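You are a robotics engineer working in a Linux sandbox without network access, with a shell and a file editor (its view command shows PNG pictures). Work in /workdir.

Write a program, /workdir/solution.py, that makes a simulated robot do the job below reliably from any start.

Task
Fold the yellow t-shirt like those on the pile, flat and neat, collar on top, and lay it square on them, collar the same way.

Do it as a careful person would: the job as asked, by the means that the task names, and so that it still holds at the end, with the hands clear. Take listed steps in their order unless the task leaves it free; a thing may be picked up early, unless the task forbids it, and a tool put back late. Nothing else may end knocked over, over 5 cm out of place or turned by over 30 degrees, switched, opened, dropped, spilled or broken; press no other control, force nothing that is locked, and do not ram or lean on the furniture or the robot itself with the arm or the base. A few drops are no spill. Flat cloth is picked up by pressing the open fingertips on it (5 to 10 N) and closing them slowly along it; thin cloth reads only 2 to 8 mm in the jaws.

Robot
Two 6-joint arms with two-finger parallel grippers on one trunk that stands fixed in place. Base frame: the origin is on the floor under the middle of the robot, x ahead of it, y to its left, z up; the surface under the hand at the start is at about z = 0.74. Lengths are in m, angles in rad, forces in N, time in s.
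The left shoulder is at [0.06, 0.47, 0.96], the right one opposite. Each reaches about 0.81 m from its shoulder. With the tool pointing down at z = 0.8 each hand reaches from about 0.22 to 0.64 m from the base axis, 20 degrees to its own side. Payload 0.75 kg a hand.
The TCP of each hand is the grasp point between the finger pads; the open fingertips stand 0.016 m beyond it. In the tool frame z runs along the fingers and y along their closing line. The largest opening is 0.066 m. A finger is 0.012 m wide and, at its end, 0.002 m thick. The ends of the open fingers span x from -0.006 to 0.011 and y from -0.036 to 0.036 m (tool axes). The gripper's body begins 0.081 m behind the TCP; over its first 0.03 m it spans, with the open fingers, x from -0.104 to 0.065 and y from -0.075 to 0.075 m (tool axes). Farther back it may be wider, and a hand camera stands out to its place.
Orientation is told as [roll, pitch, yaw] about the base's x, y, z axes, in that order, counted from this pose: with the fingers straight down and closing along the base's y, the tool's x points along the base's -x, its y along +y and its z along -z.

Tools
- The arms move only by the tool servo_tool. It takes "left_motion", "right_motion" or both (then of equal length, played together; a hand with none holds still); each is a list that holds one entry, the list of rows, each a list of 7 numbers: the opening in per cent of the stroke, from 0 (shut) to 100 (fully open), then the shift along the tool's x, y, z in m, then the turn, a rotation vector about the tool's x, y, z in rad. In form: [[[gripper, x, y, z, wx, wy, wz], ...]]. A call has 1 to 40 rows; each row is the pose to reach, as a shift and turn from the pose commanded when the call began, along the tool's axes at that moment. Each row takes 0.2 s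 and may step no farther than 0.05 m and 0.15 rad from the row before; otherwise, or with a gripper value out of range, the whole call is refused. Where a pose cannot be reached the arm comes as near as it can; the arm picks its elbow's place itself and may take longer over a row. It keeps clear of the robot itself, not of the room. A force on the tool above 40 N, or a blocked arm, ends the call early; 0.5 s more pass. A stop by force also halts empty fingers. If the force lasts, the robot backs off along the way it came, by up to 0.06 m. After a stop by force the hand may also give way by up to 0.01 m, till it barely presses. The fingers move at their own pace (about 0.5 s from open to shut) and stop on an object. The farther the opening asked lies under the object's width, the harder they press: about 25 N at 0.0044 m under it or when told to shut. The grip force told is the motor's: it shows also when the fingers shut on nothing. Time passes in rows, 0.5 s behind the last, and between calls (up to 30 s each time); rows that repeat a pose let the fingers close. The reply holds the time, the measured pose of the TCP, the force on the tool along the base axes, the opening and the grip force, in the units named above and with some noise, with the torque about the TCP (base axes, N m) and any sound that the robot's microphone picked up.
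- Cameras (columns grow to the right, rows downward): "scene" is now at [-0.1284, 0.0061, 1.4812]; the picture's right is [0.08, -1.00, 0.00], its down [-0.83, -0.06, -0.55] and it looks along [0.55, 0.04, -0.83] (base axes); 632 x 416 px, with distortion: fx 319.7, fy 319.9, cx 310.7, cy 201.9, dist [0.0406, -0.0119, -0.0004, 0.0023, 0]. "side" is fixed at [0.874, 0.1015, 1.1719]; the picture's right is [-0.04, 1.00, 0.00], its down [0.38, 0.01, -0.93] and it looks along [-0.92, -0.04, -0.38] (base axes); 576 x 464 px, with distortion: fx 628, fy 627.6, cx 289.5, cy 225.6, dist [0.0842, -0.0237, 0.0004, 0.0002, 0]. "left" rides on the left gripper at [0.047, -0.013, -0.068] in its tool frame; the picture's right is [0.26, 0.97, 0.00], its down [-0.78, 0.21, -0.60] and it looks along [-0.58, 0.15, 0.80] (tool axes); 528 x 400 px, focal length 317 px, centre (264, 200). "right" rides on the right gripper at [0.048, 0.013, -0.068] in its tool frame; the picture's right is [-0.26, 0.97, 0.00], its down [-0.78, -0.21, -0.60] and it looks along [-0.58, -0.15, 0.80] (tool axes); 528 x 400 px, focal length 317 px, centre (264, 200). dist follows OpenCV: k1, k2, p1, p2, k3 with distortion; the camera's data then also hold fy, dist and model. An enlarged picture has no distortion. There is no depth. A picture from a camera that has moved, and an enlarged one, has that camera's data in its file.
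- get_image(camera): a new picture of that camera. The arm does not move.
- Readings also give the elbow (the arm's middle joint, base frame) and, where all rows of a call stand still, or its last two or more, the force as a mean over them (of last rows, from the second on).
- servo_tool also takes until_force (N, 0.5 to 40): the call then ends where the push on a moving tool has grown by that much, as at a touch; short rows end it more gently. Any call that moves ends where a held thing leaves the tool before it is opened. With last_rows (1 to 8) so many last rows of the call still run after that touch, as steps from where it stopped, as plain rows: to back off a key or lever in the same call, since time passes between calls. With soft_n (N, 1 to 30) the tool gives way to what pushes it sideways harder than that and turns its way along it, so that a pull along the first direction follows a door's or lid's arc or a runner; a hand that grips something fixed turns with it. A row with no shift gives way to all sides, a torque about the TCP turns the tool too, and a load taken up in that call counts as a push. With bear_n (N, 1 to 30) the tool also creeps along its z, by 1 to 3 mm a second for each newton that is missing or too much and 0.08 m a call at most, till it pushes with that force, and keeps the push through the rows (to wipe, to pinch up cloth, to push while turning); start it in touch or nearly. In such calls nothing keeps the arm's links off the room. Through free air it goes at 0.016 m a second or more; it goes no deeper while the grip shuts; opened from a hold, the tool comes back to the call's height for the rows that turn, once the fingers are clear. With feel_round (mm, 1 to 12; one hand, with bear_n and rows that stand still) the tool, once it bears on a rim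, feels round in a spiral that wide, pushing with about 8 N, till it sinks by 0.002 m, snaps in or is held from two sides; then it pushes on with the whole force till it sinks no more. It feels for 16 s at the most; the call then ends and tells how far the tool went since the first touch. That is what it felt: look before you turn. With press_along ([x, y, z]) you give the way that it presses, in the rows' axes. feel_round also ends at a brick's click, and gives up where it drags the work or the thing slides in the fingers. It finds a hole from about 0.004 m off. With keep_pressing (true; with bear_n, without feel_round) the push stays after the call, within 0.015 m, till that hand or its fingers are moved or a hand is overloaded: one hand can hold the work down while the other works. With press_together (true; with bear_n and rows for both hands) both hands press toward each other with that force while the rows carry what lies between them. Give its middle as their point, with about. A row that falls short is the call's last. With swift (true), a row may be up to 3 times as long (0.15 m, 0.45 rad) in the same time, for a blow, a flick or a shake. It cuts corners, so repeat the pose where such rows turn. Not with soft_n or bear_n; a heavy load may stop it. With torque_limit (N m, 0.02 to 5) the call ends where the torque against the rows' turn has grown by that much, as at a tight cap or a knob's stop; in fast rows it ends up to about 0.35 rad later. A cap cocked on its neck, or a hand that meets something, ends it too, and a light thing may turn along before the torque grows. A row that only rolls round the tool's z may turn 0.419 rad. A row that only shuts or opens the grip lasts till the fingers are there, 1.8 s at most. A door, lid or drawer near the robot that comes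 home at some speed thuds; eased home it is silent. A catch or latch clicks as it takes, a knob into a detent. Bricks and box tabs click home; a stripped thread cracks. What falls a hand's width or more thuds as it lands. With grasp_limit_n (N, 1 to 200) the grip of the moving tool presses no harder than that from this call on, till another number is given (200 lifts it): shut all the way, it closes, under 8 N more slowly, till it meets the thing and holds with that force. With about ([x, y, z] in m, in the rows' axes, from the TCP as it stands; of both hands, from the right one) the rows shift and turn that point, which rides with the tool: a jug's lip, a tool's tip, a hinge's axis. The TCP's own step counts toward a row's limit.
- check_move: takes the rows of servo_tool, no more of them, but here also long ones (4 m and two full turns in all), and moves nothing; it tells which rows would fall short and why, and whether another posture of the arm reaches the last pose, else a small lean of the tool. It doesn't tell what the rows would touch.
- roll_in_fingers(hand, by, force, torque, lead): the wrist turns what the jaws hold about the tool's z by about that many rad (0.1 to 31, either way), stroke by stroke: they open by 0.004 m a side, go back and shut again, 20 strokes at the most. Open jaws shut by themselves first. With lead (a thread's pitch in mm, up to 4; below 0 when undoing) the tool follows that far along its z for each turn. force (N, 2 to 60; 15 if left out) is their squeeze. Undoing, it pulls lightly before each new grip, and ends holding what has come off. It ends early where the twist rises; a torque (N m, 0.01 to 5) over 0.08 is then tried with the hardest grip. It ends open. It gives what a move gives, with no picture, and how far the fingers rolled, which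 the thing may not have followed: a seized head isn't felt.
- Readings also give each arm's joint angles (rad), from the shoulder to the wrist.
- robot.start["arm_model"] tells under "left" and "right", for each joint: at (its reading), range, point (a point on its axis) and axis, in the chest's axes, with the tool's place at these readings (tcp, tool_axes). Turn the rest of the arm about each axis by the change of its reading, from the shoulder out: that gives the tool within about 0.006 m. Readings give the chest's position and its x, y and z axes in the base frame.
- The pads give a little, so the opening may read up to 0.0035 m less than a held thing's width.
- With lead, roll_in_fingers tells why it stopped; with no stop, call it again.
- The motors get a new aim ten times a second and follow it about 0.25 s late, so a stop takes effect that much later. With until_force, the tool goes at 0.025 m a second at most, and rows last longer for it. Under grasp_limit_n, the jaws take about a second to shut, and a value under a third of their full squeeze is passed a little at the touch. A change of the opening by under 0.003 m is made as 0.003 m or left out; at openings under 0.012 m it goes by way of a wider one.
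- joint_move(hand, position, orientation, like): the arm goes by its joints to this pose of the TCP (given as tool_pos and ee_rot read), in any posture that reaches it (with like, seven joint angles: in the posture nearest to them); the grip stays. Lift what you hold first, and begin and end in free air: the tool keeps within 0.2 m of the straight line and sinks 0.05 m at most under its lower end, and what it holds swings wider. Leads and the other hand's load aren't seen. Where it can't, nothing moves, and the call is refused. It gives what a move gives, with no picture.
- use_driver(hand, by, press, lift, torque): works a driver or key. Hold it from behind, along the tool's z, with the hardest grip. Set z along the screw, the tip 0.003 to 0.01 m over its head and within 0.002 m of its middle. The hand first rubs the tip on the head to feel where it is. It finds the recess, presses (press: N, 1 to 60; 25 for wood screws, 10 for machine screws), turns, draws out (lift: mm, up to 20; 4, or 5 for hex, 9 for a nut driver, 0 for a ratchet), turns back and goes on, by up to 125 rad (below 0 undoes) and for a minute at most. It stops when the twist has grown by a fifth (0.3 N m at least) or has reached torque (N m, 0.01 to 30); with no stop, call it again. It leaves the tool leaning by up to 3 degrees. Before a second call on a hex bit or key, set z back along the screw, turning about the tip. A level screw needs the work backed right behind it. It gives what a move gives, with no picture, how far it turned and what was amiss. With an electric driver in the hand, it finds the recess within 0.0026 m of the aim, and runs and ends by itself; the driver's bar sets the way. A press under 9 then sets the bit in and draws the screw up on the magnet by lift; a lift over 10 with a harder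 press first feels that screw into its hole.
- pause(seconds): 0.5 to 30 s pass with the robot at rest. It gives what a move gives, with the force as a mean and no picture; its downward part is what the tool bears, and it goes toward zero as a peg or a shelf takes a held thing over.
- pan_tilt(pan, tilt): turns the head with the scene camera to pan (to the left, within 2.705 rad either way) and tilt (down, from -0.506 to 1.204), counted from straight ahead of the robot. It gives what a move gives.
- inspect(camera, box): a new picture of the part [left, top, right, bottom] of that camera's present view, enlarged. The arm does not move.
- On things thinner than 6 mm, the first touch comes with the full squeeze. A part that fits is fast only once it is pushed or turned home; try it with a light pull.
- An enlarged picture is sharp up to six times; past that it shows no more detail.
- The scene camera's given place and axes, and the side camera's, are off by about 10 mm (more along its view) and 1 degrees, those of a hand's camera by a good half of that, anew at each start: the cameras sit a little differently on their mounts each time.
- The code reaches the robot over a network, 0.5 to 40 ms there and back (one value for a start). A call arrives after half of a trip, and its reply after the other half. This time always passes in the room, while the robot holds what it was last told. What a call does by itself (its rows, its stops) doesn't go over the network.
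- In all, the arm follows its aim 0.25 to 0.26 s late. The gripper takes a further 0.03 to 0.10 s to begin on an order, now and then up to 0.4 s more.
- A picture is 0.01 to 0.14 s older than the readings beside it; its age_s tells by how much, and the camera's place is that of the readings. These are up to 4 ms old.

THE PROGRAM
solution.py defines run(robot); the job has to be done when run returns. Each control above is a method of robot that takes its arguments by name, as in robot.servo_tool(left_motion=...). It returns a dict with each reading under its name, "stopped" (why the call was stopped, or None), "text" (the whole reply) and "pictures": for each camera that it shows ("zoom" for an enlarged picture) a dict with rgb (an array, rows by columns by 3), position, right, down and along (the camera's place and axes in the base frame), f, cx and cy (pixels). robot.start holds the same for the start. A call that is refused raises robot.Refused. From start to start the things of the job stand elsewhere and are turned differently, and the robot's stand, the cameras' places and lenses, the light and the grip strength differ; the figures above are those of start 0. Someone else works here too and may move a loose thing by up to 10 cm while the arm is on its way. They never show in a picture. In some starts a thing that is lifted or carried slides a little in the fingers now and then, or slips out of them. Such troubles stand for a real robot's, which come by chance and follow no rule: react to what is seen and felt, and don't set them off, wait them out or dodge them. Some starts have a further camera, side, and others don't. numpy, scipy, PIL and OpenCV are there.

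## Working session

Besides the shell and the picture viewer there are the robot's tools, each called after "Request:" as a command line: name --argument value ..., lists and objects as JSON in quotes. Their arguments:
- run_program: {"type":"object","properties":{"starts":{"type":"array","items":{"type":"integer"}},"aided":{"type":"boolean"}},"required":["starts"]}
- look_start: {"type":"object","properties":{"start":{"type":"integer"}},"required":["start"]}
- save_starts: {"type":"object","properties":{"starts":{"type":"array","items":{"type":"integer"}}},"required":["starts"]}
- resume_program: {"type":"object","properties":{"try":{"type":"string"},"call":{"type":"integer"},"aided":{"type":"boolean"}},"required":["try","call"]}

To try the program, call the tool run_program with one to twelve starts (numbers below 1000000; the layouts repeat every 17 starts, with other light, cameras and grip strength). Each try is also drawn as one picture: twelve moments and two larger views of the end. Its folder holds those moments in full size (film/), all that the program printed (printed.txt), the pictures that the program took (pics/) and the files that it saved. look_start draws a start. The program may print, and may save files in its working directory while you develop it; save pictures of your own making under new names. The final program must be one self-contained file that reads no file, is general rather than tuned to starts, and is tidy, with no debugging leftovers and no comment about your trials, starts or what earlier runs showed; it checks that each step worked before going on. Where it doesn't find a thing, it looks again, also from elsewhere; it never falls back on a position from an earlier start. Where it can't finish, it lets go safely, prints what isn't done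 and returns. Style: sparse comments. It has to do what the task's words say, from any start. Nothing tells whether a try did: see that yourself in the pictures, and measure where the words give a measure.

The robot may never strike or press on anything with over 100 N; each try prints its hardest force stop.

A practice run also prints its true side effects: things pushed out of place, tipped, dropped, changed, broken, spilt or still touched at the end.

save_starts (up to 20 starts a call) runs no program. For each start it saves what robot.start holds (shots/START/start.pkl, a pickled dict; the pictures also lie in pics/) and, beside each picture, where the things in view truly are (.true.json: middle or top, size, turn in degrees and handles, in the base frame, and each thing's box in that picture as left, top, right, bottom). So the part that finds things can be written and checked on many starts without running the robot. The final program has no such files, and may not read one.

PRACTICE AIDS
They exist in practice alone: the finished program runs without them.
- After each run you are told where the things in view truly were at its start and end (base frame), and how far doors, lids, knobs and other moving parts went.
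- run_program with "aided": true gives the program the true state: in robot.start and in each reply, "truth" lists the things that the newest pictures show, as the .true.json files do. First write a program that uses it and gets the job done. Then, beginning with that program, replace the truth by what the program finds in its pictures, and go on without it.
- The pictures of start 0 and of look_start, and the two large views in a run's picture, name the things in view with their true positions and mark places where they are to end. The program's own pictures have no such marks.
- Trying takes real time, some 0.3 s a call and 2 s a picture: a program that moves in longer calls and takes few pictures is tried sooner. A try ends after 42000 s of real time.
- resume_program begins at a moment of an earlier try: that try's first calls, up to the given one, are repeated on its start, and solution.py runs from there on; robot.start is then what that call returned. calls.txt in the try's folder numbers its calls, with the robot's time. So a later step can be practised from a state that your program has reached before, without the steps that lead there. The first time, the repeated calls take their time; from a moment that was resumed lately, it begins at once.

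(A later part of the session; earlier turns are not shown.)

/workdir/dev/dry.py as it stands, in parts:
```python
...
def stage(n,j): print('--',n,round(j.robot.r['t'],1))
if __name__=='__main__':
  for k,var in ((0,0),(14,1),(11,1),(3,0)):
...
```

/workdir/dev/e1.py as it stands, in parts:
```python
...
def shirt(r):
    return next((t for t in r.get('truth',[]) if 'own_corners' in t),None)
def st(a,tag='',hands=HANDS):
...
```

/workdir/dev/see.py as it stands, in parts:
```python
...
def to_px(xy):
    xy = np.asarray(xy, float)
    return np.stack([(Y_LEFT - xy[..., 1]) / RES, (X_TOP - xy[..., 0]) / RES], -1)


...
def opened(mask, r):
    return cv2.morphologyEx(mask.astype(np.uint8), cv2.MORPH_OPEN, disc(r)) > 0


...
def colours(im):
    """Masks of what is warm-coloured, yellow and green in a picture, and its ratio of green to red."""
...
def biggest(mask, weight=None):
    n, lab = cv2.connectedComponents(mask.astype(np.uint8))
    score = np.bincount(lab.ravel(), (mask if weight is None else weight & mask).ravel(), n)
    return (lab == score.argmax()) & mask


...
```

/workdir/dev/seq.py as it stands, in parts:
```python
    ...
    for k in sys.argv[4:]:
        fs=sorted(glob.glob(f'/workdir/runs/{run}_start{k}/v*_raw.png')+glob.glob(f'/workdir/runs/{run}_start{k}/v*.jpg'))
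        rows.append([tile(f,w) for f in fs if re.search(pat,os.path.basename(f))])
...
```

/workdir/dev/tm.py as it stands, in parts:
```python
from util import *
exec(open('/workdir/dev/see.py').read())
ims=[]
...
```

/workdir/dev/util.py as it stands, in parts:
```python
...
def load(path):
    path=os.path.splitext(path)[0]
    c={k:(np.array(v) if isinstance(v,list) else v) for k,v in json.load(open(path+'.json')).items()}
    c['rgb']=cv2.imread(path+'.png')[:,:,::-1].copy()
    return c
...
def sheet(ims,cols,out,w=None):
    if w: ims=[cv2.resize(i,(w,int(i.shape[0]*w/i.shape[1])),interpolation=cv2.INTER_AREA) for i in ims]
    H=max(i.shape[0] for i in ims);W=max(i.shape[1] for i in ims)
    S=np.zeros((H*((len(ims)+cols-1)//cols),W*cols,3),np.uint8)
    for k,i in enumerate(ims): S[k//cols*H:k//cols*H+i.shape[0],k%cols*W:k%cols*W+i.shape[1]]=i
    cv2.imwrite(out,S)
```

Request:
run_program --starts '[0,2,3,4,5,6,7,8,9,10,11,14]' --aided true

```text
start 0: the program ran to its end; ended at 127 s after 119 calls; force stops 0; side effects: none; picture: runs/007_start0/film.png
truly, at the start (base frame, m): yellow t-shirt middle [0.356, 0.144, 0.768], its own corners (two of the hem, then the upper outer ends) [[0.292, 0.159, 0.742], [0.325, 0.073, 0.742], [0.356, 0.047, 0.741], [0.308, 0.224, 0.741]], the middle of its top edge [0.456, 0.128, 0.742], 20% lying open; folded white t-shirt middle [0.507, -0.398, 0.771], turned -103.0 degrees; folded green t-shirt middle [0.505, -0.396, 0.75], turned -106.0 degrees
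truly, at the end (base frame, m): yellow t-shirt middle [0.346, 0.126, 0.753], its own corners (two of the hem, then the upper outer ends) [[0.441, 0.201, 0.758], [0.306, 0.366, 0.743], [0.411, 0.216, 0.741], [0.321, -0.087, 0.747]], the middle of its top edge [0.405, -0.024, 0.742], 45% lying open; folded white t-shirt middle [0.507, -0.398, 0.771], turned -103.0 degrees; folded green t-shirt middle [0.505, -0.396, 0.75], turned -106.0 degrees

start 2: the program ran to its end; ended at 126 s after 115 calls; force stops 1, the hardest at 40 N; side effects: none; picture: runs/007_start2/film.png
truly, at the start (base frame, m): yellow t-shirt middle [0.432, 0.026, 0.768], its own corners (two of the hem, then the upper outer ends) [[0.381, 0.067, 0.742], [0.372, -0.024, 0.742], [0.389, -0.061, 0.741], [0.424, 0.119, 0.741]], the middle of its top edge [0.515, -0.033, 0.742], 21% lying open; folded white t-shirt middle [0.43, -0.359, 0.771], turned -68.0 degrees; folded green t-shirt middle [0.428, -0.356, 0.75], turned -70.0 degrees
truly, at the end (base frame, m): yellow t-shirt middle [0.459, 0.007, 0.744], its own corners (two of the hem, then the upper outer ends) [[0.233, -0.143, 0.752], [0.244, 0.167, 0.75], [0.596, 0.142, 0.759], [0.585, -0.127, 0.755]], the middle of its top edge [0.656, -0.001, 0.742], 91% lying open; folded white t-shirt middle [0.43, -0.359, 0.771], turned -68.0 degrees; folded green t-shirt middle [0.428, -0.356, 0.75], turned -70.0 degrees

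start 3: the program ran to its end; ended at 138 s after 125 calls; force stops 1, the hardest at 40 N; side effects: none; picture: runs/007_start3/film.png
truly, at the start (base frame, m): yellow t-shirt middle [0.407, 0.064, 0.768], its own corners (two of the hem, then the upper outer ends) [[0.342, 0.072, 0.742], [0.383, -0.01, 0.742], [0.417, -0.032, 0.741], [0.351, 0.139, 0.741]], the middle of its top edge [0.508, 0.058, 0.742], 20% lying open; folded white t-shirt middle [0.476, -0.321, 0.771], turned -75.0 degrees; folded green t-shirt middle [0.475, -0.312, 0.75], turned -78.0 degrees
truly, at the end (base frame, m): yellow t-shirt middle [0.379, 0.166, 0.748], its own corners (two of the hem, then the upper outer ends) [[0.403, 0.21, 0.744], [0.297, 0.365, 0.756], [0.593, 0.232, 0.748], [0.223, 0.039, 0.744]], the middle of its top edge [0.459, 0.022, 0.743], 62% lying open; folded white t-shirt middle [0.476, -0.321, 0.771], turned -75.0 degrees; folded green t-shirt middle [0.475, -0.312, 0.75], turned -78.0 degrees

start 4: the program ran to its end; ended at 120 s after 112 calls; force stops 0; side effects: none; picture: runs/007_start4/film.png
truly, at the start (base frame, m): yellow t-shirt middle [0.335, 0.037, 0.768], its own corners (two of the hem, then the upper outer ends) [[0.276, 0.066, 0.742], [0.288, -0.025, 0.742], [0.313, -0.057, 0.741], [0.307, 0.126, 0.741]], the middle of its top edge [0.429, -0.002, 0.742], 20% lying open; folded white t-shirt middle [0.412, -0.398, 0.771], turned -75.0 degrees; folded green t-shirt middle [0.411, -0.389, 0.75], turned -77.0 degrees
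truly, at the end (base frame, m): yellow t-shirt middle [0.336, 0.075, 0.749], its own corners (two of the hem, then the upper outer ends) [[0.279, 0.338, 0.777], [0.473, 0.154, 0.742], [0.299, -0.159, 0.753], [0.444, 0.123, 0.741]], the middle of its top edge [0.326, -0.096, 0.741], 43% lying open; folded white t-shirt middle [0.412, -0.398, 0.771], turned -75.0 degrees; folded green t-shirt middle [0.411, -0.389, 0.75], turned -77.0 degrees

start 5: the program ran to its end; ended at 110 s after 99 calls; force stops 0; side effects: none; picture: runs/007_start5/film.png
truly, at the start (base frame, m): yellow t-shirt middle [0.369, -0.013, 0.768], its own corners (two of the hem, then the upper outer ends) [[0.304, -0.004, 0.742], [0.344, -0.087, 0.742], [0.378, -0.11, 0.741], [0.314, 0.062, 0.741]], the middle of its top edge [0.47, -0.02, 0.742], 21% lying open; folded white t-shirt middle [0.395, -0.503, 0.771], turned -105.0 degrees; folded green t-shirt middle [0.393, -0.5, 0.75], turned -107.0 degrees
truly, at the end (base frame, m): yellow t-shirt middle [0.375, 0.111, 0.745], its own corners (two of the hem, then the upper outer ends) [[0.459, 0.089, 0.748], [0.29, -0.159, 0.749], [0.579, 0.01, 0.743], [0.299, 0.318, 0.764]], the middle of its top edge [0.48, 0.255, 0.742], 65% lying open; folded white t-shirt middle [0.395, -0.503, 0.771], turned -105.0 degrees; folded green t-shirt middle [0.393, -0.5, 0.75], turned -107.0 degrees

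start 6: the program ran to its end; ended at 119 s after 110 calls; force stops 0; side effects: none; picture: runs/007_start6/film.png
truly, at the start (base frame, m): yellow t-shirt middle [0.37, 0.004, 0.768], its own corners (two of the hem, then the upper outer ends) [[0.32, 0.046, 0.742], [0.31, -0.045, 0.742], [0.326, -0.082, 0.741], [0.364, 0.097, 0.741]], the middle of its top edge [0.452, -0.056, 0.742], 21% lying open; folded white t-shirt middle [0.399, -0.386, 0.771], turned -114.0 degrees; folded green t-shirt middle [0.397, -0.377, 0.75], turned -116.0 degrees
truly, at the end (base frame, m): yellow t-shirt middle [0.406, 0.213, 0.755], its own corners (two of the hem, then the upper outer ends) [[0.473, 0.48, 0.768], [0.445, 0.279, 0.742], [0.331, -0.003, 0.75], [0.393, 0.149, 0.768]], the middle of its top edge [0.46, 0.132, 0.742], 37% lying open; folded white t-shirt middle [0.399, -0.386, 0.771], turned -114.0 degrees; folded green t-shirt middle [0.397, -0.377, 0.75], turned -116.0 degrees

start 7: the program ran to its end; ended at 115 s after 99 calls; force stops 0; side effects: none; picture: runs/007_start7/film.png
truly, at the start (base frame, m): yellow t-shirt middle [0.435, 0.064, 0.768], its own corners (two of the hem, then the upper outer ends) [[0.379, 0.098, 0.742], [0.384, 0.006, 0.742], [0.407, -0.028, 0.741], [0.413, 0.155, 0.741]], the middle of its top edge [0.527, 0.02, 0.742], 21% lying open; folded white t-shirt middle [0.394, -0.471, 0.771], turned -113.0 degrees; folded green t-shirt middle [0.392, -0.462, 0.75], turned -115.0 degrees
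truly, at the end (base frame, m): yellow t-shirt middle [0.369, 0.135, 0.745], its own corners (two of the hem, then the upper outer ends) [[0.295, -0.136, 0.745], [0.454, 0.096, 0.75], [0.279, 0.318, 0.765], [0.558, 0.022, 0.744]], the middle of its top edge [0.476, 0.266, 0.742], 62% lying open; folded white t-shirt middle [0.394, -0.471, 0.771], turned -113.0 degrees; folded green t-shirt middle [0.392, -0.462, 0.75], turned -115.0 degrees

start 8: the program ran to its end; ended at 115 s after 100 calls; force stops 0; side effects: none; picture: runs/007_start8/film.png
truly, at the start (base frame, m): yellow t-shirt middle [0.367, -0.008, 0.768], its own corners (two of the hem, then the upper outer ends) [[0.302, -0.014, 0.742], [0.361, -0.085, 0.742], [0.399, -0.099, 0.741], [0.296, 0.053, 0.741]], the middle of its top edge [0.468, 0.01, 0.742], 21% lying open; folded white t-shirt middle [0.512, -0.364, 0.771], turned -73.0 degrees; folded green t-shirt middle [0.51, -0.357, 0.75], turned -75.0 degrees
truly, at the end (base frame, m): yellow t-shirt middle [0.33, 0.095, 0.75], its own corners (two of the hem, then the upper outer ends) [[0.45, 0.084, 0.744], [0.285, -0.127, 0.742], [0.313, -0.112, 0.755], [0.293, 0.357, 0.751]], the middle of its top edge [0.234, 0.133, 0.742], 43% lying open; folded white t-shirt middle [0.512, -0.364, 0.771], turned -73.0 degrees; folded green t-shirt middle [0.51, -0.357, 0.75], turned -75.0 degrees

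start 9: the program ran to its end; ended at 119 s after 100 calls; force stops 0; side effects: none; picture: runs/007_start9/film.png
truly, at the start (base frame, m): yellow t-shirt middle [0.437, 0.112, 0.768], its own corners (two of the hem, then the upper outer ends) [[0.377, 0.139, 0.742], [0.393, 0.048, 0.742], [0.42, 0.017, 0.741], [0.404, 0.2, 0.741]], the middle of its top edge [0.533, 0.079, 0.742], 20% lying open; folded white t-shirt middle [0.387, -0.295, 0.771], turned -65.0 degrees; folded green t-shirt middle [0.384, -0.294, 0.75], turned -68.0 degrees
truly, at the end (base frame, m): yellow t-shirt middle [0.412, 0.218, 0.752], its own corners (two of the hem, then the upper outer ends) [[0.487, 0.396, 0.763], [0.442, 0.198, 0.777], [0.353, -0.007, 0.748], [0.512, 0.136, 0.743]], the middle of its top edge [0.47, 0.117, 0.745], 38% lying open; folded white t-shirt middle [0.387, -0.295, 0.771], turned -65.0 degrees; folded green t-shirt middle [0.384, -0.294, 0.75], turned -68.0 degrees

start 10: the program ran to its end; ended at 121 s after 113 calls; force stops 0; side effects: none; picture: runs/007_start10/film.png
truly, at the start (base frame, m): yellow t-shirt middle [0.408, 0.106, 0.768], its own corners (two of the hem, then the upper outer ends) [[0.343, 0.097, 0.742], [0.405, 0.028, 0.742], [0.444, 0.016, 0.741], [0.335, 0.163, 0.741]], the middle of its top edge [0.508, 0.127, 0.742], 21% lying open; folded white t-shirt middle [0.506, -0.365, 0.771], turned -82.0 degrees; folded green t-shirt middle [0.506, -0.356, 0.75], turned -84.0 degrees
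truly, at the end (base frame, m): yellow t-shirt middle [0.361, 0.116, 0.747], its own corners (two of the hem, then the upper outer ends) [[0.537, -0.047, 0.748], [0.555, 0.27, 0.744], [0.277, 0.352, 0.751], [0.277, -0.126, 0.752]], the middle of its top edge [0.358, 0.112, 0.746], 65% lying open; folded white t-shirt middle [0.506, -0.365, 0.771], turned -82.0 degrees; folded green t-shirt middle [0.506, -0.356, 0.75], turned -84.0 degrees

start 11: the program ran to its end; ended at 173 s after 151 calls; force stops 0; side effects: none; picture: runs/007_start11/film.png
truly, at the start (base frame, m): yellow t-shirt middle [0.479, 0.067, 0.768], its own corners (two of the hem, then the upper outer ends) [[0.414, 0.077, 0.742], [0.453, -0.006, 0.742], [0.486, -0.029, 0.741], [0.425, 0.144, 0.741]], the middle of its top edge [0.58, 0.058, 0.742], 20% lying open; folded white t-shirt middle [0.467, -0.392, 0.771], turned -119.0 degrees; folded green t-shirt middle [0.465, -0.384, 0.75], turned -121.0 degrees
truly, at the end (base frame, m): yellow t-shirt middle [0.46, -0.372, 0.803], its own corners (two of the hem, then the upper outer ends) [[0.568, -0.332, 0.754], [0.487, -0.453, 0.786], [0.548, -0.467, 0.783], [0.428, -0.355, 0.789]], the middle of its top edge [0.515, -0.399, 0.783], 23% lying open; folded white t-shirt middle [0.467, -0.392, 0.771], turned -119.0 degrees; folded green t-shirt middle [0.465, -0.384, 0.75], turned -121.0 degrees

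start 14: the program ran to its end; ended at 175 s after 150 calls; force stops 0; side effects: none; picture: runs/007_start14/film.png
truly, at the start (base frame, m): yellow t-shirt middle [0.363, 0.149, 0.768], its own corners (two of the hem, then the upper outer ends) [[0.304, 0.177, 0.742], [0.317, 0.087, 0.742], [0.342, 0.054, 0.741], [0.334, 0.238, 0.741]], the middle of its top edge [0.458, 0.111, 0.742], 20% lying open; folded white t-shirt middle [0.407, -0.255, 0.771], turned -57.0 degrees; folded green t-shirt middle [0.402, -0.256, 0.75], turned -59.0 degrees
truly, at the end (base frame, m): yellow t-shirt middle [0.398, -0.235, 0.795], its own corners (two of the hem, then the upper outer ends) [[0.434, -0.165, 0.793], [0.462, -0.238, 0.783], [0.525, -0.21, 0.752], [0.378, -0.146, 0.741]], the middle of its top edge [0.42, -0.191, 0.786], 29% lying open; folded white t-shirt middle [0.407, -0.255, 0.771], turned -57.0 degrees; folded green t-shirt middle [0.402, -0.256, 0.75], turned -59.0 degrees
```

```bash
cd /workdir/runs; for k in 0 2 3 4 5 6 7 8 9 10 11 14; do echo "== $k"; grep -E "setback|FAILED|whole score|length|print share|STOP|LOST" 007_start$k/log.txt | cut -c1-130; grep "real=" 007_start$k/log.txt | tail -1 | cut -c1-40; done
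```

```text
== 0
whole score 0.17 [0.094 0.336] 133 []
length 0.4086149603332757
whole score 0.28 [0.363 0.3  ] 150 ['drawn']
length 0.45744904277420934
whole score 0.27 [0.444 0.158] 2 ['drawn', 'drawn', 'ends']
whole score 0.27 [0.44  0.134] 11 ['drawn', 'drawn', 'ends', 'sleeves']
length 0.44186553645354365
whole score 0.3 [0.499 0.187] -22 ['drawn', 'drawn', 'ends', 'sleeves', 'drawn']
whole score 0.3 [ 0.096 -0.   ] -135 ['drawn', 'drawn', 'ends', 'sleeves', 'drawn', 'sleeves']
FAILED the shirt would not lie flat
shut t=115.3 real=4014  
== 2
whole score 0.16 [0.295 0.322] 106 []
length 0.2915165001791325
whole score 0.24 [0.702 0.116] -35 ['drawn']
length 0.341371490170253
whole score 0.24 [0.118 0.232] -173 ['drawn', 'drawn']
length 0.31949426761322425
whole score 0.23 [0.507 0.182] -25 ['drawn', 'drawn', 'drawn']
length 0.4182371579609475
STOP t=81.9 real=2503 stopped in row 2 (right hand): the force on the tool passed its limit at 40 N (the readings are from after t
setback a move was stopped
whole score 0.36 [0.469 0.017] -113 ['drawn', 'drawn', 'drawn', 'drawn']
whole score 0.45 [0.13  0.109] -179 ['drawn', 'drawn', 'drawn', 'drawn', 'sleeves']
print share 0.12072727272727272
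FAILED the shirt would not lie flat
laid t=120.8 real=4907  
== 3
whole score 0.17 [0.134 0.234] 137 []
length 0.4163445227335238
whole score 0.29 [0.328 0.036] -94 ['drawn']
whole score 0.38 [0.422 0.247] 42 ['drawn', 'sleeves']
STOP t=57.1 real=1806 stopped in row 2 (right hand): the force on the tool passed its limit at 40 N (the readings are from after t
setback a move was stopped
whole score 0.38 [0.422 0.246] 42 ['drawn', 'sleeves', 'sleeves']
length 0.4421285156142353
whole score 0.24 [0.439 0.037] -116 ['drawn', 'sleeves', 'sleeves', 'drawn']
length 0.4098034433956845
whole score 0.23 [0.462 0.088] -27 ['drawn', 'sleeves', 'sleeves', 'drawn', 'drawn']
length 0.37765043324990877
whole score 0.24 [0.743 0.113] -27 ['drawn', 'sleeves', 'sleeves', 'drawn', 'drawn', 'drawn']
length 0.4719320400322536
FAILED the shirt would not lie flat
shut t=124.8 real=4850  
== 4
whole score 0.16 [0.128 0.29 ] 119 []
length 0.3475441973093192
whole score 0.27 [0.318 0.249] 172 ['drawn']
length 0.4290117183948185
whole score 0.32 [0.459 0.029] -36 ['drawn', 'drawn', 'ends']
whole score 0.25 [0.447 0.094] -9 ['drawn', 'drawn', 'ends', 'sleeves']
length 0.3953043027233363
whole score 0.25 [0.535 0.291] -11 ['drawn', 'drawn', 'ends', 'sleeves', 'drawn']
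length 0.4520519179916109
FAILED the shirt would not lie flat
shut t=107.7 real=4381  
== 5
whole score 0.18 [0.103 0.17 ] 134 []
length 0.41169198962215475
whole score 0.32 [0.34  0.226] 168 ['drawn']
length 0.4117387331490645
whole score 0.25 [ 0.523 -0.012] -38 ['drawn', 'drawn', 'ends']
length 0.448932695668634
whole score 0.31 [0.482 0.141] -25 ['drawn', 'drawn', 'ends', 'drawn']
length 0.4360739289155858
FAILED the shirt would not lie flat
shut t=97.9 real=3973  
== 6
whole score 0.16 [0.233 0.301] 105 []
length 0.2972644891494698
whole score 0.22 [0.526 0.305] 0 ['drawn']
length 0.45490635694950754
whole score 0.46 [0.433 0.257] 53 ['drawn', 'drawn', 'ends']
length 0.3882446348640091
whole score 0.24 [0.446 0.132] -37 ['drawn', 'drawn', 'ends', 'drawn']
length 0.44106310113342534
whole score 0.45 [0.442 0.298] 49 ['drawn', 'drawn', 'ends', 'drawn', 'drawn', 'ends']
length 0.44531254780943713
FAILED the shirt would not lie flat
shut t=108.3 real=4055  
== 7
whole score 0.16 [0.128 0.   ] -157 []
length 0.4187548881351158
whole score 0.26 [0.728 0.016] -29 ['drawn']
length 0.43803949149454613
whole score 0.52 [0.491 0.288] 37 ['drawn', 'drawn', 'ends']
length 0.4220935983975485
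whole score 0.24 [0.368 0.312] 161 ['drawn', 'drawn', 'ends', 'drawn']
length 0.4287387748375033
FAILED the shirt would not lie flat
shut t=101.8 real=4465  
== 8
whole score 0.18 [ 0.144 -0.256] -123 []
length 0.26975464086213397
whole score 0.19 [0.423 0.339] 163 ['drawn']
length 0.3164479664805733
whole score 0.28 [0.358 0.272] 173 ['drawn', 'drawn']
length 0.40318905421809675
whole score 0.25 [0.716 0.056] -35 ['drawn', 'drawn', 'drawn']
length 0.369882208763826
whole score 0.3 [0.075 0.268] 175 ['drawn', 'drawn', 'drawn', 'drawn']
length 0.4421118694981965
FAILED the shirt would not lie flat
shut t=103.2 real=4645  
== 9
whole score 0.17 [0.226 0.356] 122 []
length 0.3999317287713351
whole score 0.25 [0.426 0.007] -118 ['drawn']
length 0.44798852816957546
whole score 0.62 [0.48  0.227] 50 ['drawn', 'drawn', 'ends']
length 0.47784466222057176
whole score 0.59 [0.48  0.237] 45 ['drawn', 'drawn', 'ends', 'drawn', 'ends']
length 0.4389319378396034
FAILED the shirt would not lie flat
shut t=108.4 real=4225  
== 10
whole score 0.18 [0.103 0.195] 151 []
length 0.4251844881743605
whole score 0.24 [0.328 0.174] 172 ['drawn']
length 0.416508085304305
whole score 0.26 [0.4   0.102] 0 ['drawn', 'drawn', 'ends']
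length 0.42723556786383915
whole score 0.23 [0.46  0.054] -30 ['drawn', 'drawn', 'ends', 'drawn']
length 0.4554137403668973
whole score 0.57 [0.479 0.009] -43 ['drawn', 'drawn', 'ends', 'drawn', 'drawn', 'ends']
FAILED the shirt would not lie flat
shut t=108.4 real=4324  
== 11
whole score 0.18 [ 0.218 -0.119] -134 []
length 0.22162235178338946
whole score 0.22 [0.459 0.628] 81 ['drawn']
length 0.43318850274099424
whole score 0.62 [ 0.51 -0.01] -36 ['drawn', 'drawn', 'ends']
whole score 0.54 [0.144 0.158] 172 ['drawn', 'drawn', 'ends', 'sleeves']
print share 0.13090909090909092
whole score 0.76 [0.659 0.003] -1 ['drawn', 'drawn', 'ends', 'sleeves', 'hem']
shut t=156.0 real=5862  
== 14
whole score 0.16 [0.059 0.046] -150 []
length 0.40842365233800165
whole score 0.29 [0.376 0.301] 144 ['drawn']
length 0.4469101725541475
whole score 0.55 [0.511 0.007] -35 ['drawn', 'drawn', 'ends']
whole score 0.42 [0.12  0.102] -178 ['drawn', 'drawn', 'ends', 'sleeves']
print share 0.12363636363636364
whole score 0.66 [0.659 0.057] -1 ['drawn', 'drawn', 'ends', 'sleeves', 'hem']
shut t=160.1 real=6037  
```

```bash
cd /workdir/dev; python3 seq.py 007 '.' 190 11 14 2
```

```text
(no output)
```

View /workdir/dev/s.png

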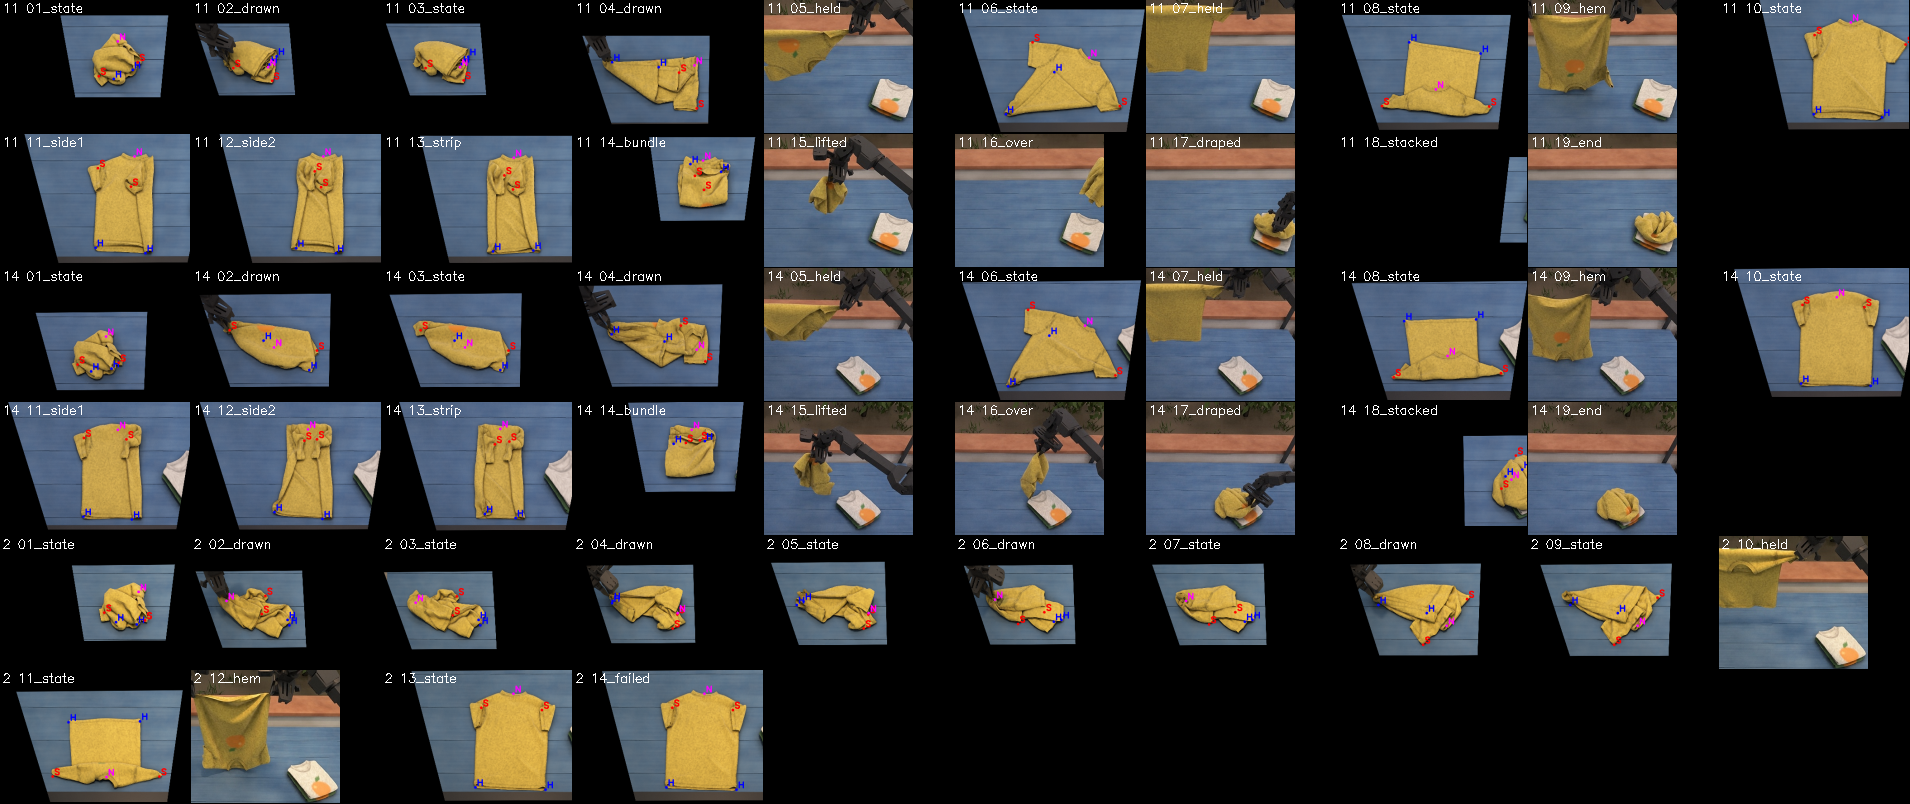

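```bash
cd /workdir/dev; cat > big.py <<'E'
"""big.py RUN regex cols w starts...: crops around the cloth."""
from util import *
import re
exec(open('/workdir/dev/see.py').read())
def tile(f,w,span=0.54):
    if f.endswith('.jpg'):
        im=cv2.imread(f); m=opened(colours(im[:,:,::-1].astype(np.float32))[1],2); m=biggest(m); q=np.argwhere(m)
        c=(q.min(0)+q.max(0))//2 if len(q) else (200,300); r=int(max(75,np.ptp(q,axis=0).max()*0.7)) if len(q) else 200
        im=cv2.getRectSubPix(im,(2*r,2*r),(float(c[1]),float(c[0])))
    else:
        im=cv2.imread(f); J=json.load(open(f[:-8]+'.json')); T=J['truth']
        m=biggest(opened(colours(im[:,:,::-1].astype(np.float32))[1],2)); q=np.argwhere(m); c=(q.min(0)+q.max(0))//2; r=int(max(80,np.ptp(q,axis=0).max()*0.56))
        for gx in np.arange(0.2,0.9,0.05):
            for gy in np.arange(-0.7,0.7,0.05): im[tuple(np.round(to_px((gx,gy))).astype(int)[::-1])]=255
        if T:
            for p,k in zip(T['own_corners']+[T['neck']],[(255,0,0),(255,0,0),(0,0,255),(0,0,255),(255,0,255)]): cv2.circle(im,tuple(np.round(to_px(p[:2])).astype(int)),1,k,-1)
        for p in J['marks']: cv2.drawMarker(im,tuple(to_px(p[:2]).astype(int)),(255,255,255),1,6,1)
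        im=cv2.getRectSubPix(im,(2*r,2*r),(float(c[1]),float(c[0])))
    o=cv2.resize(im,(w,w),interpolation=cv2.INTER_CUBIC)
    cv2.putText(o,re.search(r'(\d+)_start(\d+)',f).expand(r'\1/\2 ')+os.path.basename(f).replace('_raw','')[1:-4],(2,14),0,.5,(255,255,255),1)
    return o
if __name__=='__main__':
    run,pat,cols,w=sys.argv[1],sys.argv[2],int(sys.argv[3]),int(sys.argv[4]); ims=[]
    for k in sys.argv[5:] or sorted({int(d.split('start')[1]) for d in glob.glob(f'/workdir/runs/{run}_start*')}):
        fs=sorted(glob.glob(f'/workdir/runs/{run}_start{k}/v*_raw.png')+glob.glob(f'/workdir/runs/{run}_start{k}/[vw]*.jpg'),key=lambda f:os.path.basename(f)[1:])
        ims+=[tile(f,w) for f in fs if re.search(pat,os.path.basename(f))]
    sheet(ims,cols,'/workdir/dev/s.png')
E
python3 big.py 007 '^.1[0-9]' 5 380 11 14; sed -n '/v10_state/,$p' ../runs/007_start11/log.txt | cut -c1-260
```

```text
v10_state area 0.1440
whole score 0.76 [0.659 0.003] -1 ['drawn', 'drawn', 'ends', 'sleeves', 'hem']
flaps {'right': (-1, 'sleeve')} {'right': ((array([ 0.54 , -0.216]), np.float64(-0.011594989457661686)), array([0.54274899, 0.02107391]), np.float64(0.06277246279292757))}
down t=88.6 real=2591  
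     r [0.54, -0.2145, 0.7582] err [0 5 7] rerr 0.01 F [-2.8, -0.9, 6.6] w 0.0338 0.0
shut t=90.5 real=2688  
     r [0.5336, -0.2163, 0.7661] err [ -5  -1 -17] rerr 0.03 F [1.5, 1.3, -4.2] w 0.0022 33.0
   set down right off [ 0. -1.] z 0.765
     truth [[0.235, -0.063, 0.745], [0.259, 0.158, 0.757], [0.611, 0.148, 0.755], [0.529, 0.001, 0.758]] neck [0.662, -0.014, 0.742] open 0.71 top 0.775
v11_side1 area 0.1080
flaps {'left': (1, 'sleeve')} {'left': ((array([0.564, 0.16 ]), np.float64(-0.011594989457661686)), array([0.56273135, 0.05059121]), np.float64(0.030854036389055595))}
down t=101.5 real=3243  
     l [0.5661, 0.1566, 0.7621] err [ 3 -5 13] rerr 0.02 F [-2.4, 2.2, 8.9] w 0.0341 0.0
shut t=107.4 real=3690  
     l [0.5599, 0.1594, 0.7706] err [ -4   0 -17] rerr 0.02 F [8.2, -4.6, -5.0] w 0.0053 3.5
   set down left off [1. 0.] z 0.7658
     truth [[0.235, -0.061, 0.745], [0.257, 0.116, 0.751], [0.598, 0.034, 0.766], [0.527, 0.005, 0.758]] neck [0.662, -0.004, 0.742] open 0.59 top 0.781
v12_side2 area 0.0884
flaps {'left': (1, 'hem'), 'right': (-1, 'hem')} {'left': ((array([0.264, 0.122]), np.float64(-0.79699315285511)), array([0.26369315, 0.09553736]), np.float64(0.010116104143605024)), 'right': ((array([ 0.256, -0.076]), np.float64(0.7738031739397866)), array([ 
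down t=116.8 real=4151  
     l [0.2665, 0.119, 0.763] err [ 3 -6 11] rerr 0.02 F [-1.3, 3.0, 16.0] w 0.0343 1.0
     r [0.2567, -0.0734, 0.7587] err [1 4 8] rerr 0.02 F [0.7, 0.0, 6.7] w 0.0341 0.1
shut t=123.2 real=4772  
     l [0.2641, 0.126, 0.7808] err [ 0  4 -7] rerr 0.02 F [1.2, 0.9, -5.2] w 0.0024 33.2
     r [0.2547, -0.0788, 0.7742] err [ -1  -4 -10] rerr 0.02 F [0.2, 1.2, -4.8] w 0.0058 4.1
   set down left off [ 3. -2.] z 0.7687
   set down right off [2. 4.] z 0.7678
     truth [[0.247, -0.089, 0.744], [0.243, 0.089, 0.75], [0.58, 0.039, 0.761], [0.517, 0.002, 0.758]] neck [0.656, -0.002, 0.742] open 0.6 top 0.783
v13_strip area 0.0899
half {'left': (array([0.262, 0.1  ]), -1.5823913162525605), 'right': (array([ 0.262, -0.088]), 1.5592013373372327)} {'left': array([0.60109677, 0.08535678]), 'right': array([ 0.59701557, -0.07860692])}
down t=131.8 real=5023  
     l [0.2682, 0.1001, 0.7672] err [ 8 -8 17] rerr 0.04 F [-3.0, 7.8, 24.2] w 0.0334 0.6
     r [0.2639, -0.0916, 0.7604] err [ 5  4 11] rerr 0.03 F [-1.6, -4.2, 13.4] w 0.0334 0.1
shut t=138.3 real=5224  
     l [0.2629, 0.1096, 0.7898] err [ 0  4 -7] rerr 0.02 F [0.9, -1.0, -4.4] w 0.0041 33.4
     r [0.2613, -0.0956, 0.785] err [ 0 -2 -5] rerr 0.01 F [1.5, 3.3, -5.7] w 0.0041 32.9
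   set down left off [-0. -3.] z 0.7759
   set down right off [-1.  2.] z 0.7717
     truth [[0.595, -0.076, 0.76], [0.628, 0.061, 0.756], [0.578, 0.042, 0.747], [0.515, 0.001, 0.759]] neck [0.645, 0.005, 0.742] open 0.3 top 0.79
v14_bundle area 0.0443
down t=150.1 real=5543  
     r [0.4625, 0.0039, 0.7619] err [ 4  2 10] rerr 0.01 F [1.9, 0.6, 5.6] w 0.0562 0.0
shut t=156.0 real=5862  
     r [0.458, -0.0021, 0.7715] err [ -2  -5 -20] rerr 0.03 F [2.8, 2.4, -4.6] w 0.0067 10.9
     truth [[0.559, -0.109, 0.872], [0.563, 0.035, 0.873], [0.552, -0.022, 0.905], [0.541, -0.051, 1.002]] neck [0.565, -0.044, 0.871] open 0.13 top 1.065
v15_lifted
     truth [[0.627, -0.405, 0.871], [0.546, -0.478, 0.854], [0.611, -0.505, 0.807], [0.583, -0.435, 1.005]] neck [0.585, -0.422, 0.87] open 0.12 top 1.073
v16_over
     truth [[0.562, -0.337, 0.776], [0.491, -0.449, 0.783], [0.557, -0.474, 0.78], [0.43, -0.357, 0.787]] neck [0.518, -0.398, 0.783] open 0.21 top 0.864
v17_draped
   set down right off [5. 0.] z 0.8101
     truth [[0.568, -0.332, 0.754], [0.487, -0.453, 0.786], [0.548, -0.467, 0.783], [0.428, -0.355, 0.789]] neck [0.515, -0.399, 0.783] open 0.23 top 0.861
v18_stacked area 0.0380
     truth [[0.568, -0.332, 0.754], [0.487, -0.453, 0.786], [0.548, -0.467, 0.783], [0.428, -0.355, 0.789]] neck [0.515, -0.399, 0.783] open 0.23 top 0.861
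v19_end
```

View /workdir/dev/s.png

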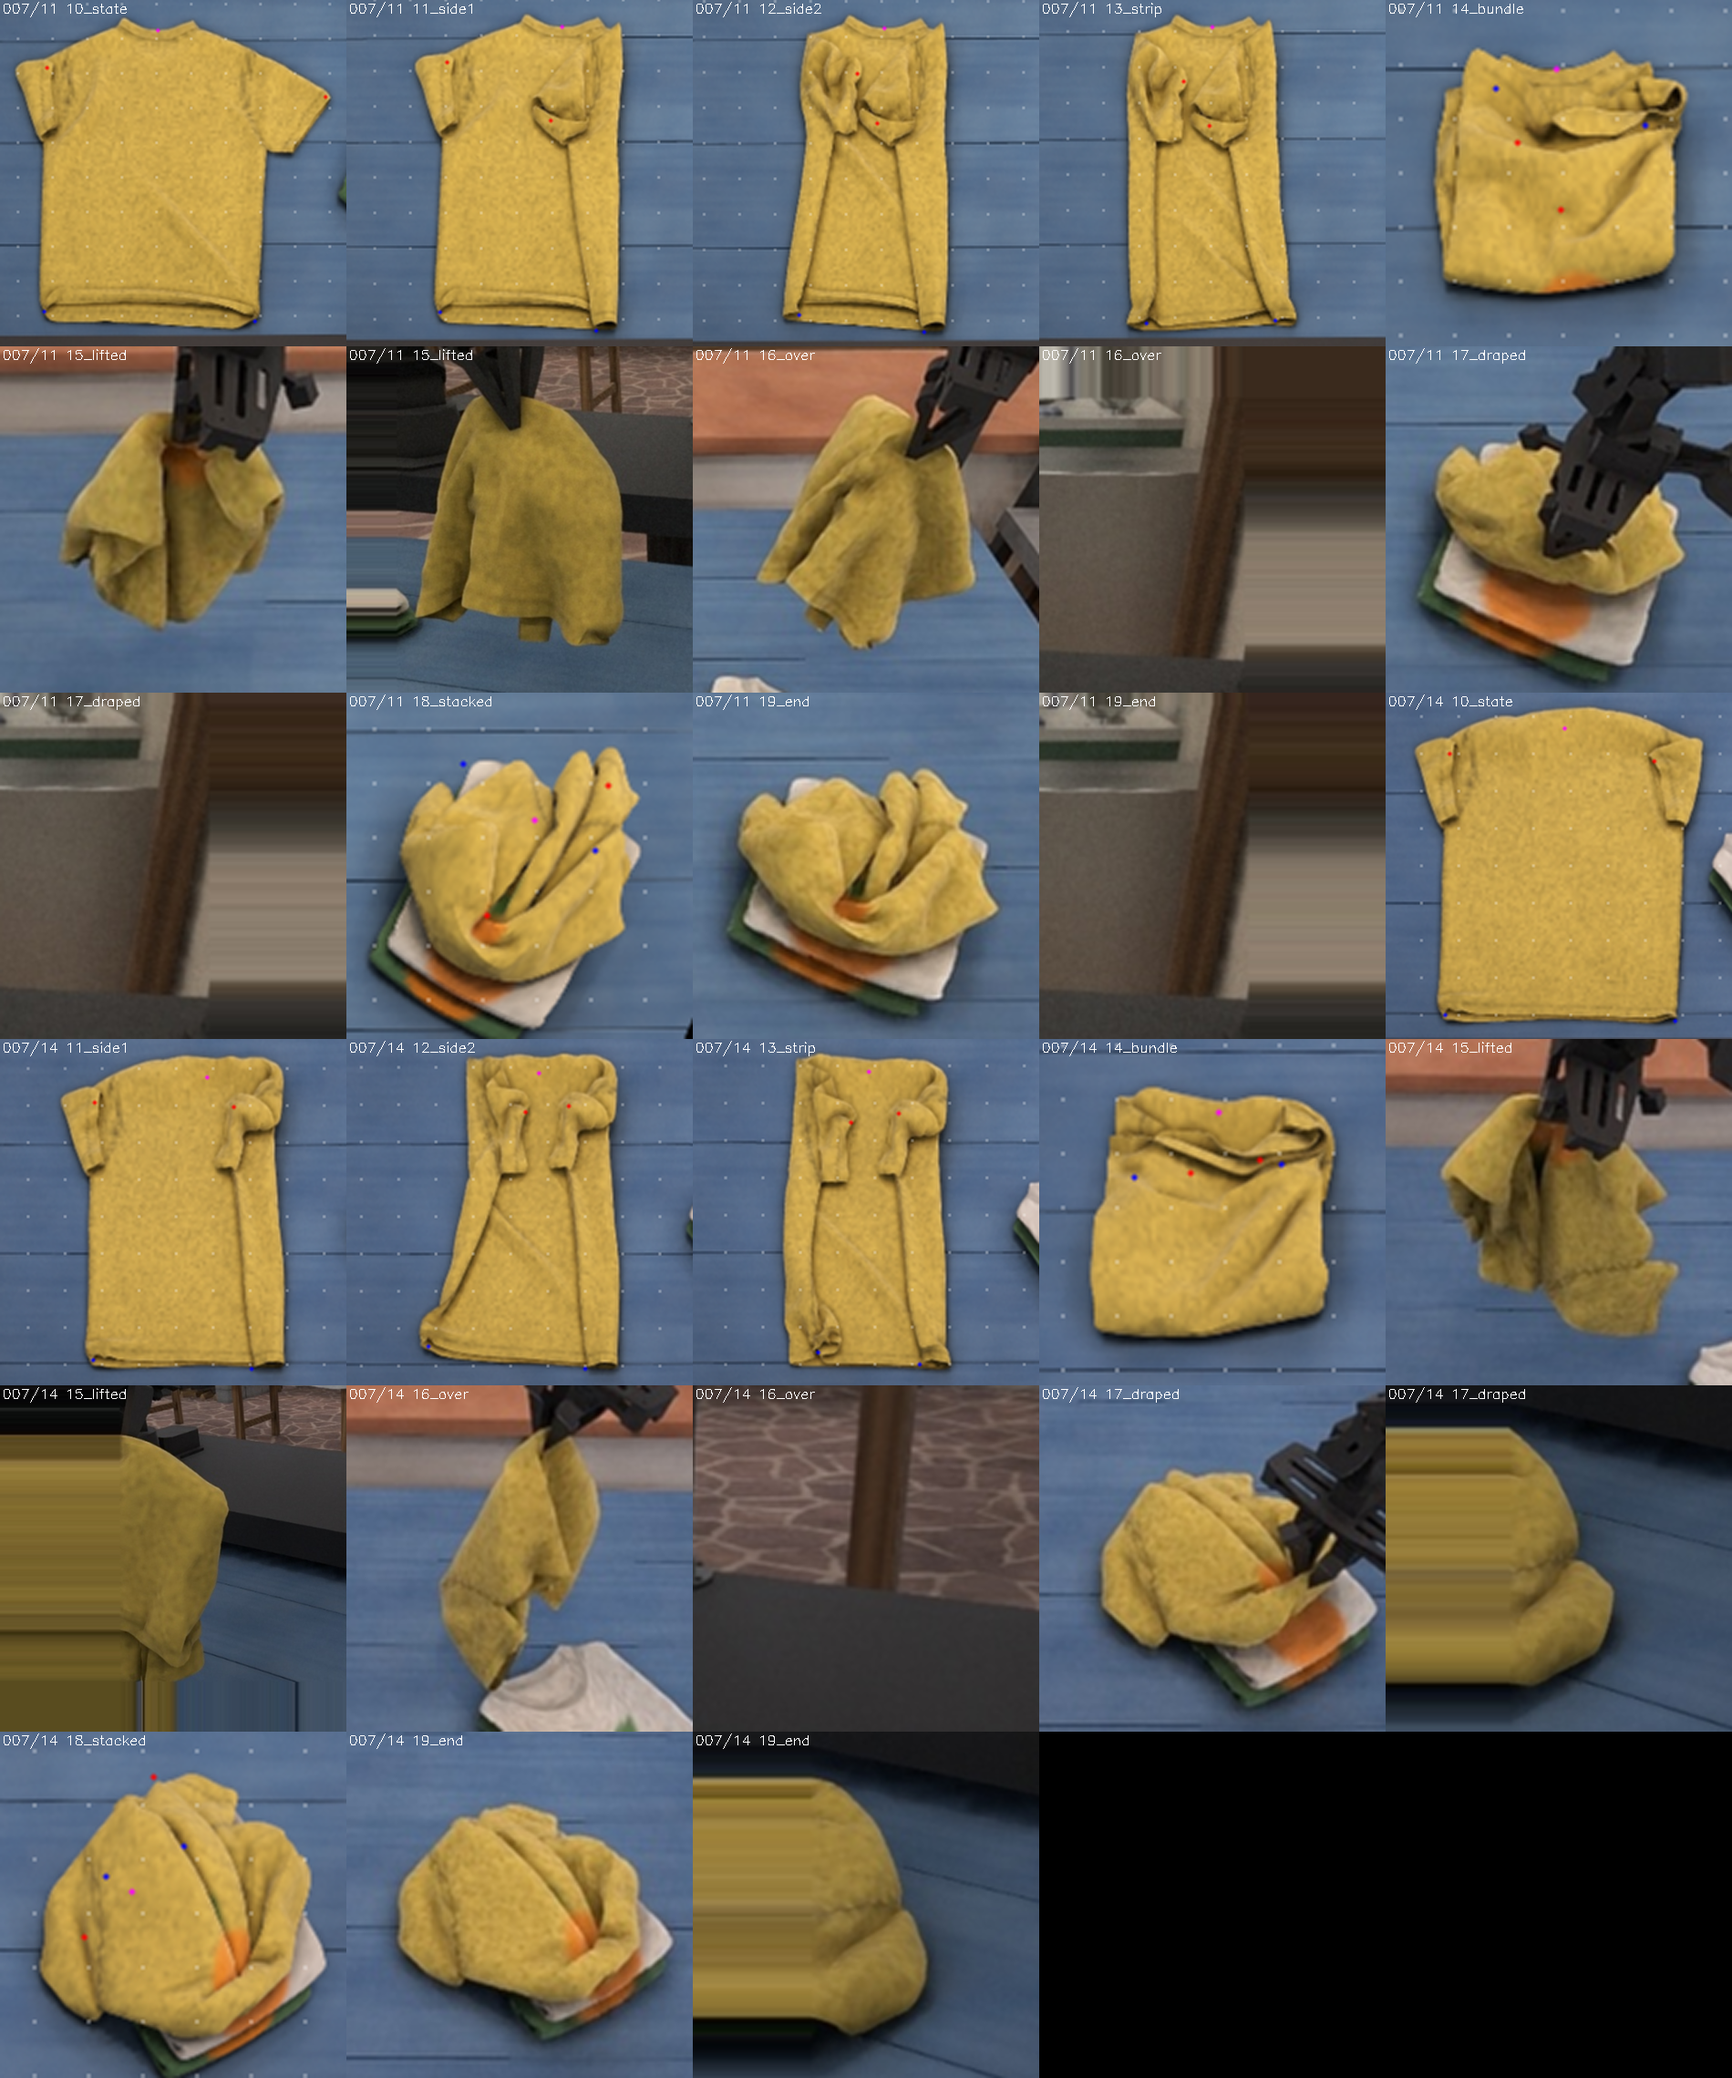

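```bash
cd /workdir/dev; python3 seq.py 007 'raw' 172 0 3 4 5 6 7 8 9 10; cd ../runs; grep -A3 -B8 STOP 007_start2/log.txt 007_start3/log.txt | cut -c1-330;  grep -h -E "^shut|^down" 007_start*/log.txt | awk '{split($2,a,"=");if($1=="down")t=a[2];else printf "%.1f ",a[2]-t}'
```

```text
007_start2/log.txt-     l [0.4069, 0.1229, 0.7625] err [ 4 -5 15] rerr 0.02 F [-3.9, 4.5, 16.6] w 0.04 1.6
007_start2/log.txt-shut t=72.2 real=2226  
007_start2/log.txt-     l [0.4025, 0.1271, 0.802] err [ -2   2 -10] rerr 0.02 F [0.5, -0.9, -4.8] w 0.0022 24.0
007_start2/log.txt-     truth [[0.421, 0.184, 0.774], [0.457, 0.397, 0.771], [0.28, 0.199, 0.756], [0.483, 0.005, 0.741]] neck [0.366, 0.096, 0.752] open 0.41 top 0.79
007_start2/log.txt-v08_drawn area 0.0630
007_start2/log.txt-length 0.4182371579609475
007_start2/log.txt-down t=80.9 real=2465  
007_start2/log.txt-     r [0.4925, 0.0056, 0.7688] err [ 7 -1 19] rerr 0.01 F [-14.1, -17.7, 22.2] w 0.0422 5.1
007_start2/log.txt:STOP t=81.9 real=2503 stopped in row 2 (right hand): the force on the tool passed its limit at 40 N (the readings are from after the stop); the commanded pose is now the measured one 
007_start2/log.txt-     l [0.4803, 0.415, 0.769] err [0 0 0] rerr 0.00 F [-4.8, 0.5, -0.7] w 0.0022 23.7
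007_start2/log.txt-     r [0.4895, 0.0078, 0.7682] err [0 0 0] rerr 0.00 F [4.4, 3.7, -0.2] w 0.004 23.6
007_start2/log.txt-setback a move was stopped
--
007_start3/log.txt-     truth [[0.342, 0.083, 0.742], [0.296, -0.123, 0.742], [0.493, 0.0, 0.741], [0.286, 0.351, 0.758]] neck [0.432, 0.235, 0.745] open 0.5 top 0.779
007_start3/log.txt-v05_state area 0.0754
007_start3/log.txt-whole score 0.38 [0.422 0.247] 42 ['drawn', 'sleeves']
007_start3/log.txt-hem score 0.64
007_start3/log.txt-sleeve score 0.94
007_start3/log.txt-down t=56.1 real=1766  
007_start3/log.txt-     l [0.2929, 0.3271, 0.7607] err [ 7 -3  6] rerr 0.02 F [-1.2, 1.7, 18.4] w 0.04 1.1
007_start3/log.txt-     r [0.4768, 0.0106, 0.7648] err [ 0  5 21] rerr 0.01 F [-17.1, -19.5, 22.3] w 0.041 5.9
007_start3/log.txt:STOP t=57.1 real=1806 stopped in row 2 (right hand): the force on the tool passed its limit at 40 N (the readings are from after the stop); the commanded pose is now the measured one 
007_start3/log.txt-     l [0.2922, 0.3262, 0.7611] err [0 0 0] rerr 0.00 F [-0.9, -1.2, 6.1] w 0.0122 2.9
007_start3/log.txt-     r [0.4772, 0.0093, 0.7647] err [0 0 0] rerr 0.00 F [1.7, 1.3, 0.4] w 0.0137 0.8
007_start3/log.txt-setback a move was stopped
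2.6 6.1 1.6 1.5 1.5 6.2 6.3 6.1 6.6 1.6 1.6 1.5 1.5 6.2 2.5 1.5 2.7 6.2 1.5 1.9 5.9 6.4 6.5 5.9 2.5 2.2 1.5 6.1 1.6 6.2 6.1 6.5 6.5 2.1 1.5 6.1 6.1 6.6 6.1 1.7 6.1 6.2 2.7 2.6 2.6 6.1 1.6 2.6 1.6 1.5 2.8 1.6 6.2 6.1 6.2 1.5 6.1 6.2 6.1 1.6 2.6 2.6 2.5 1.5 6.2 6.2 2.3 6.2 6.2 6.2 2.5 6.1 2.6 6.2 6.6 6.2 1.6 6.1 6.1 2.6 6.1 6.1 2.5 6.1 6.1 
```

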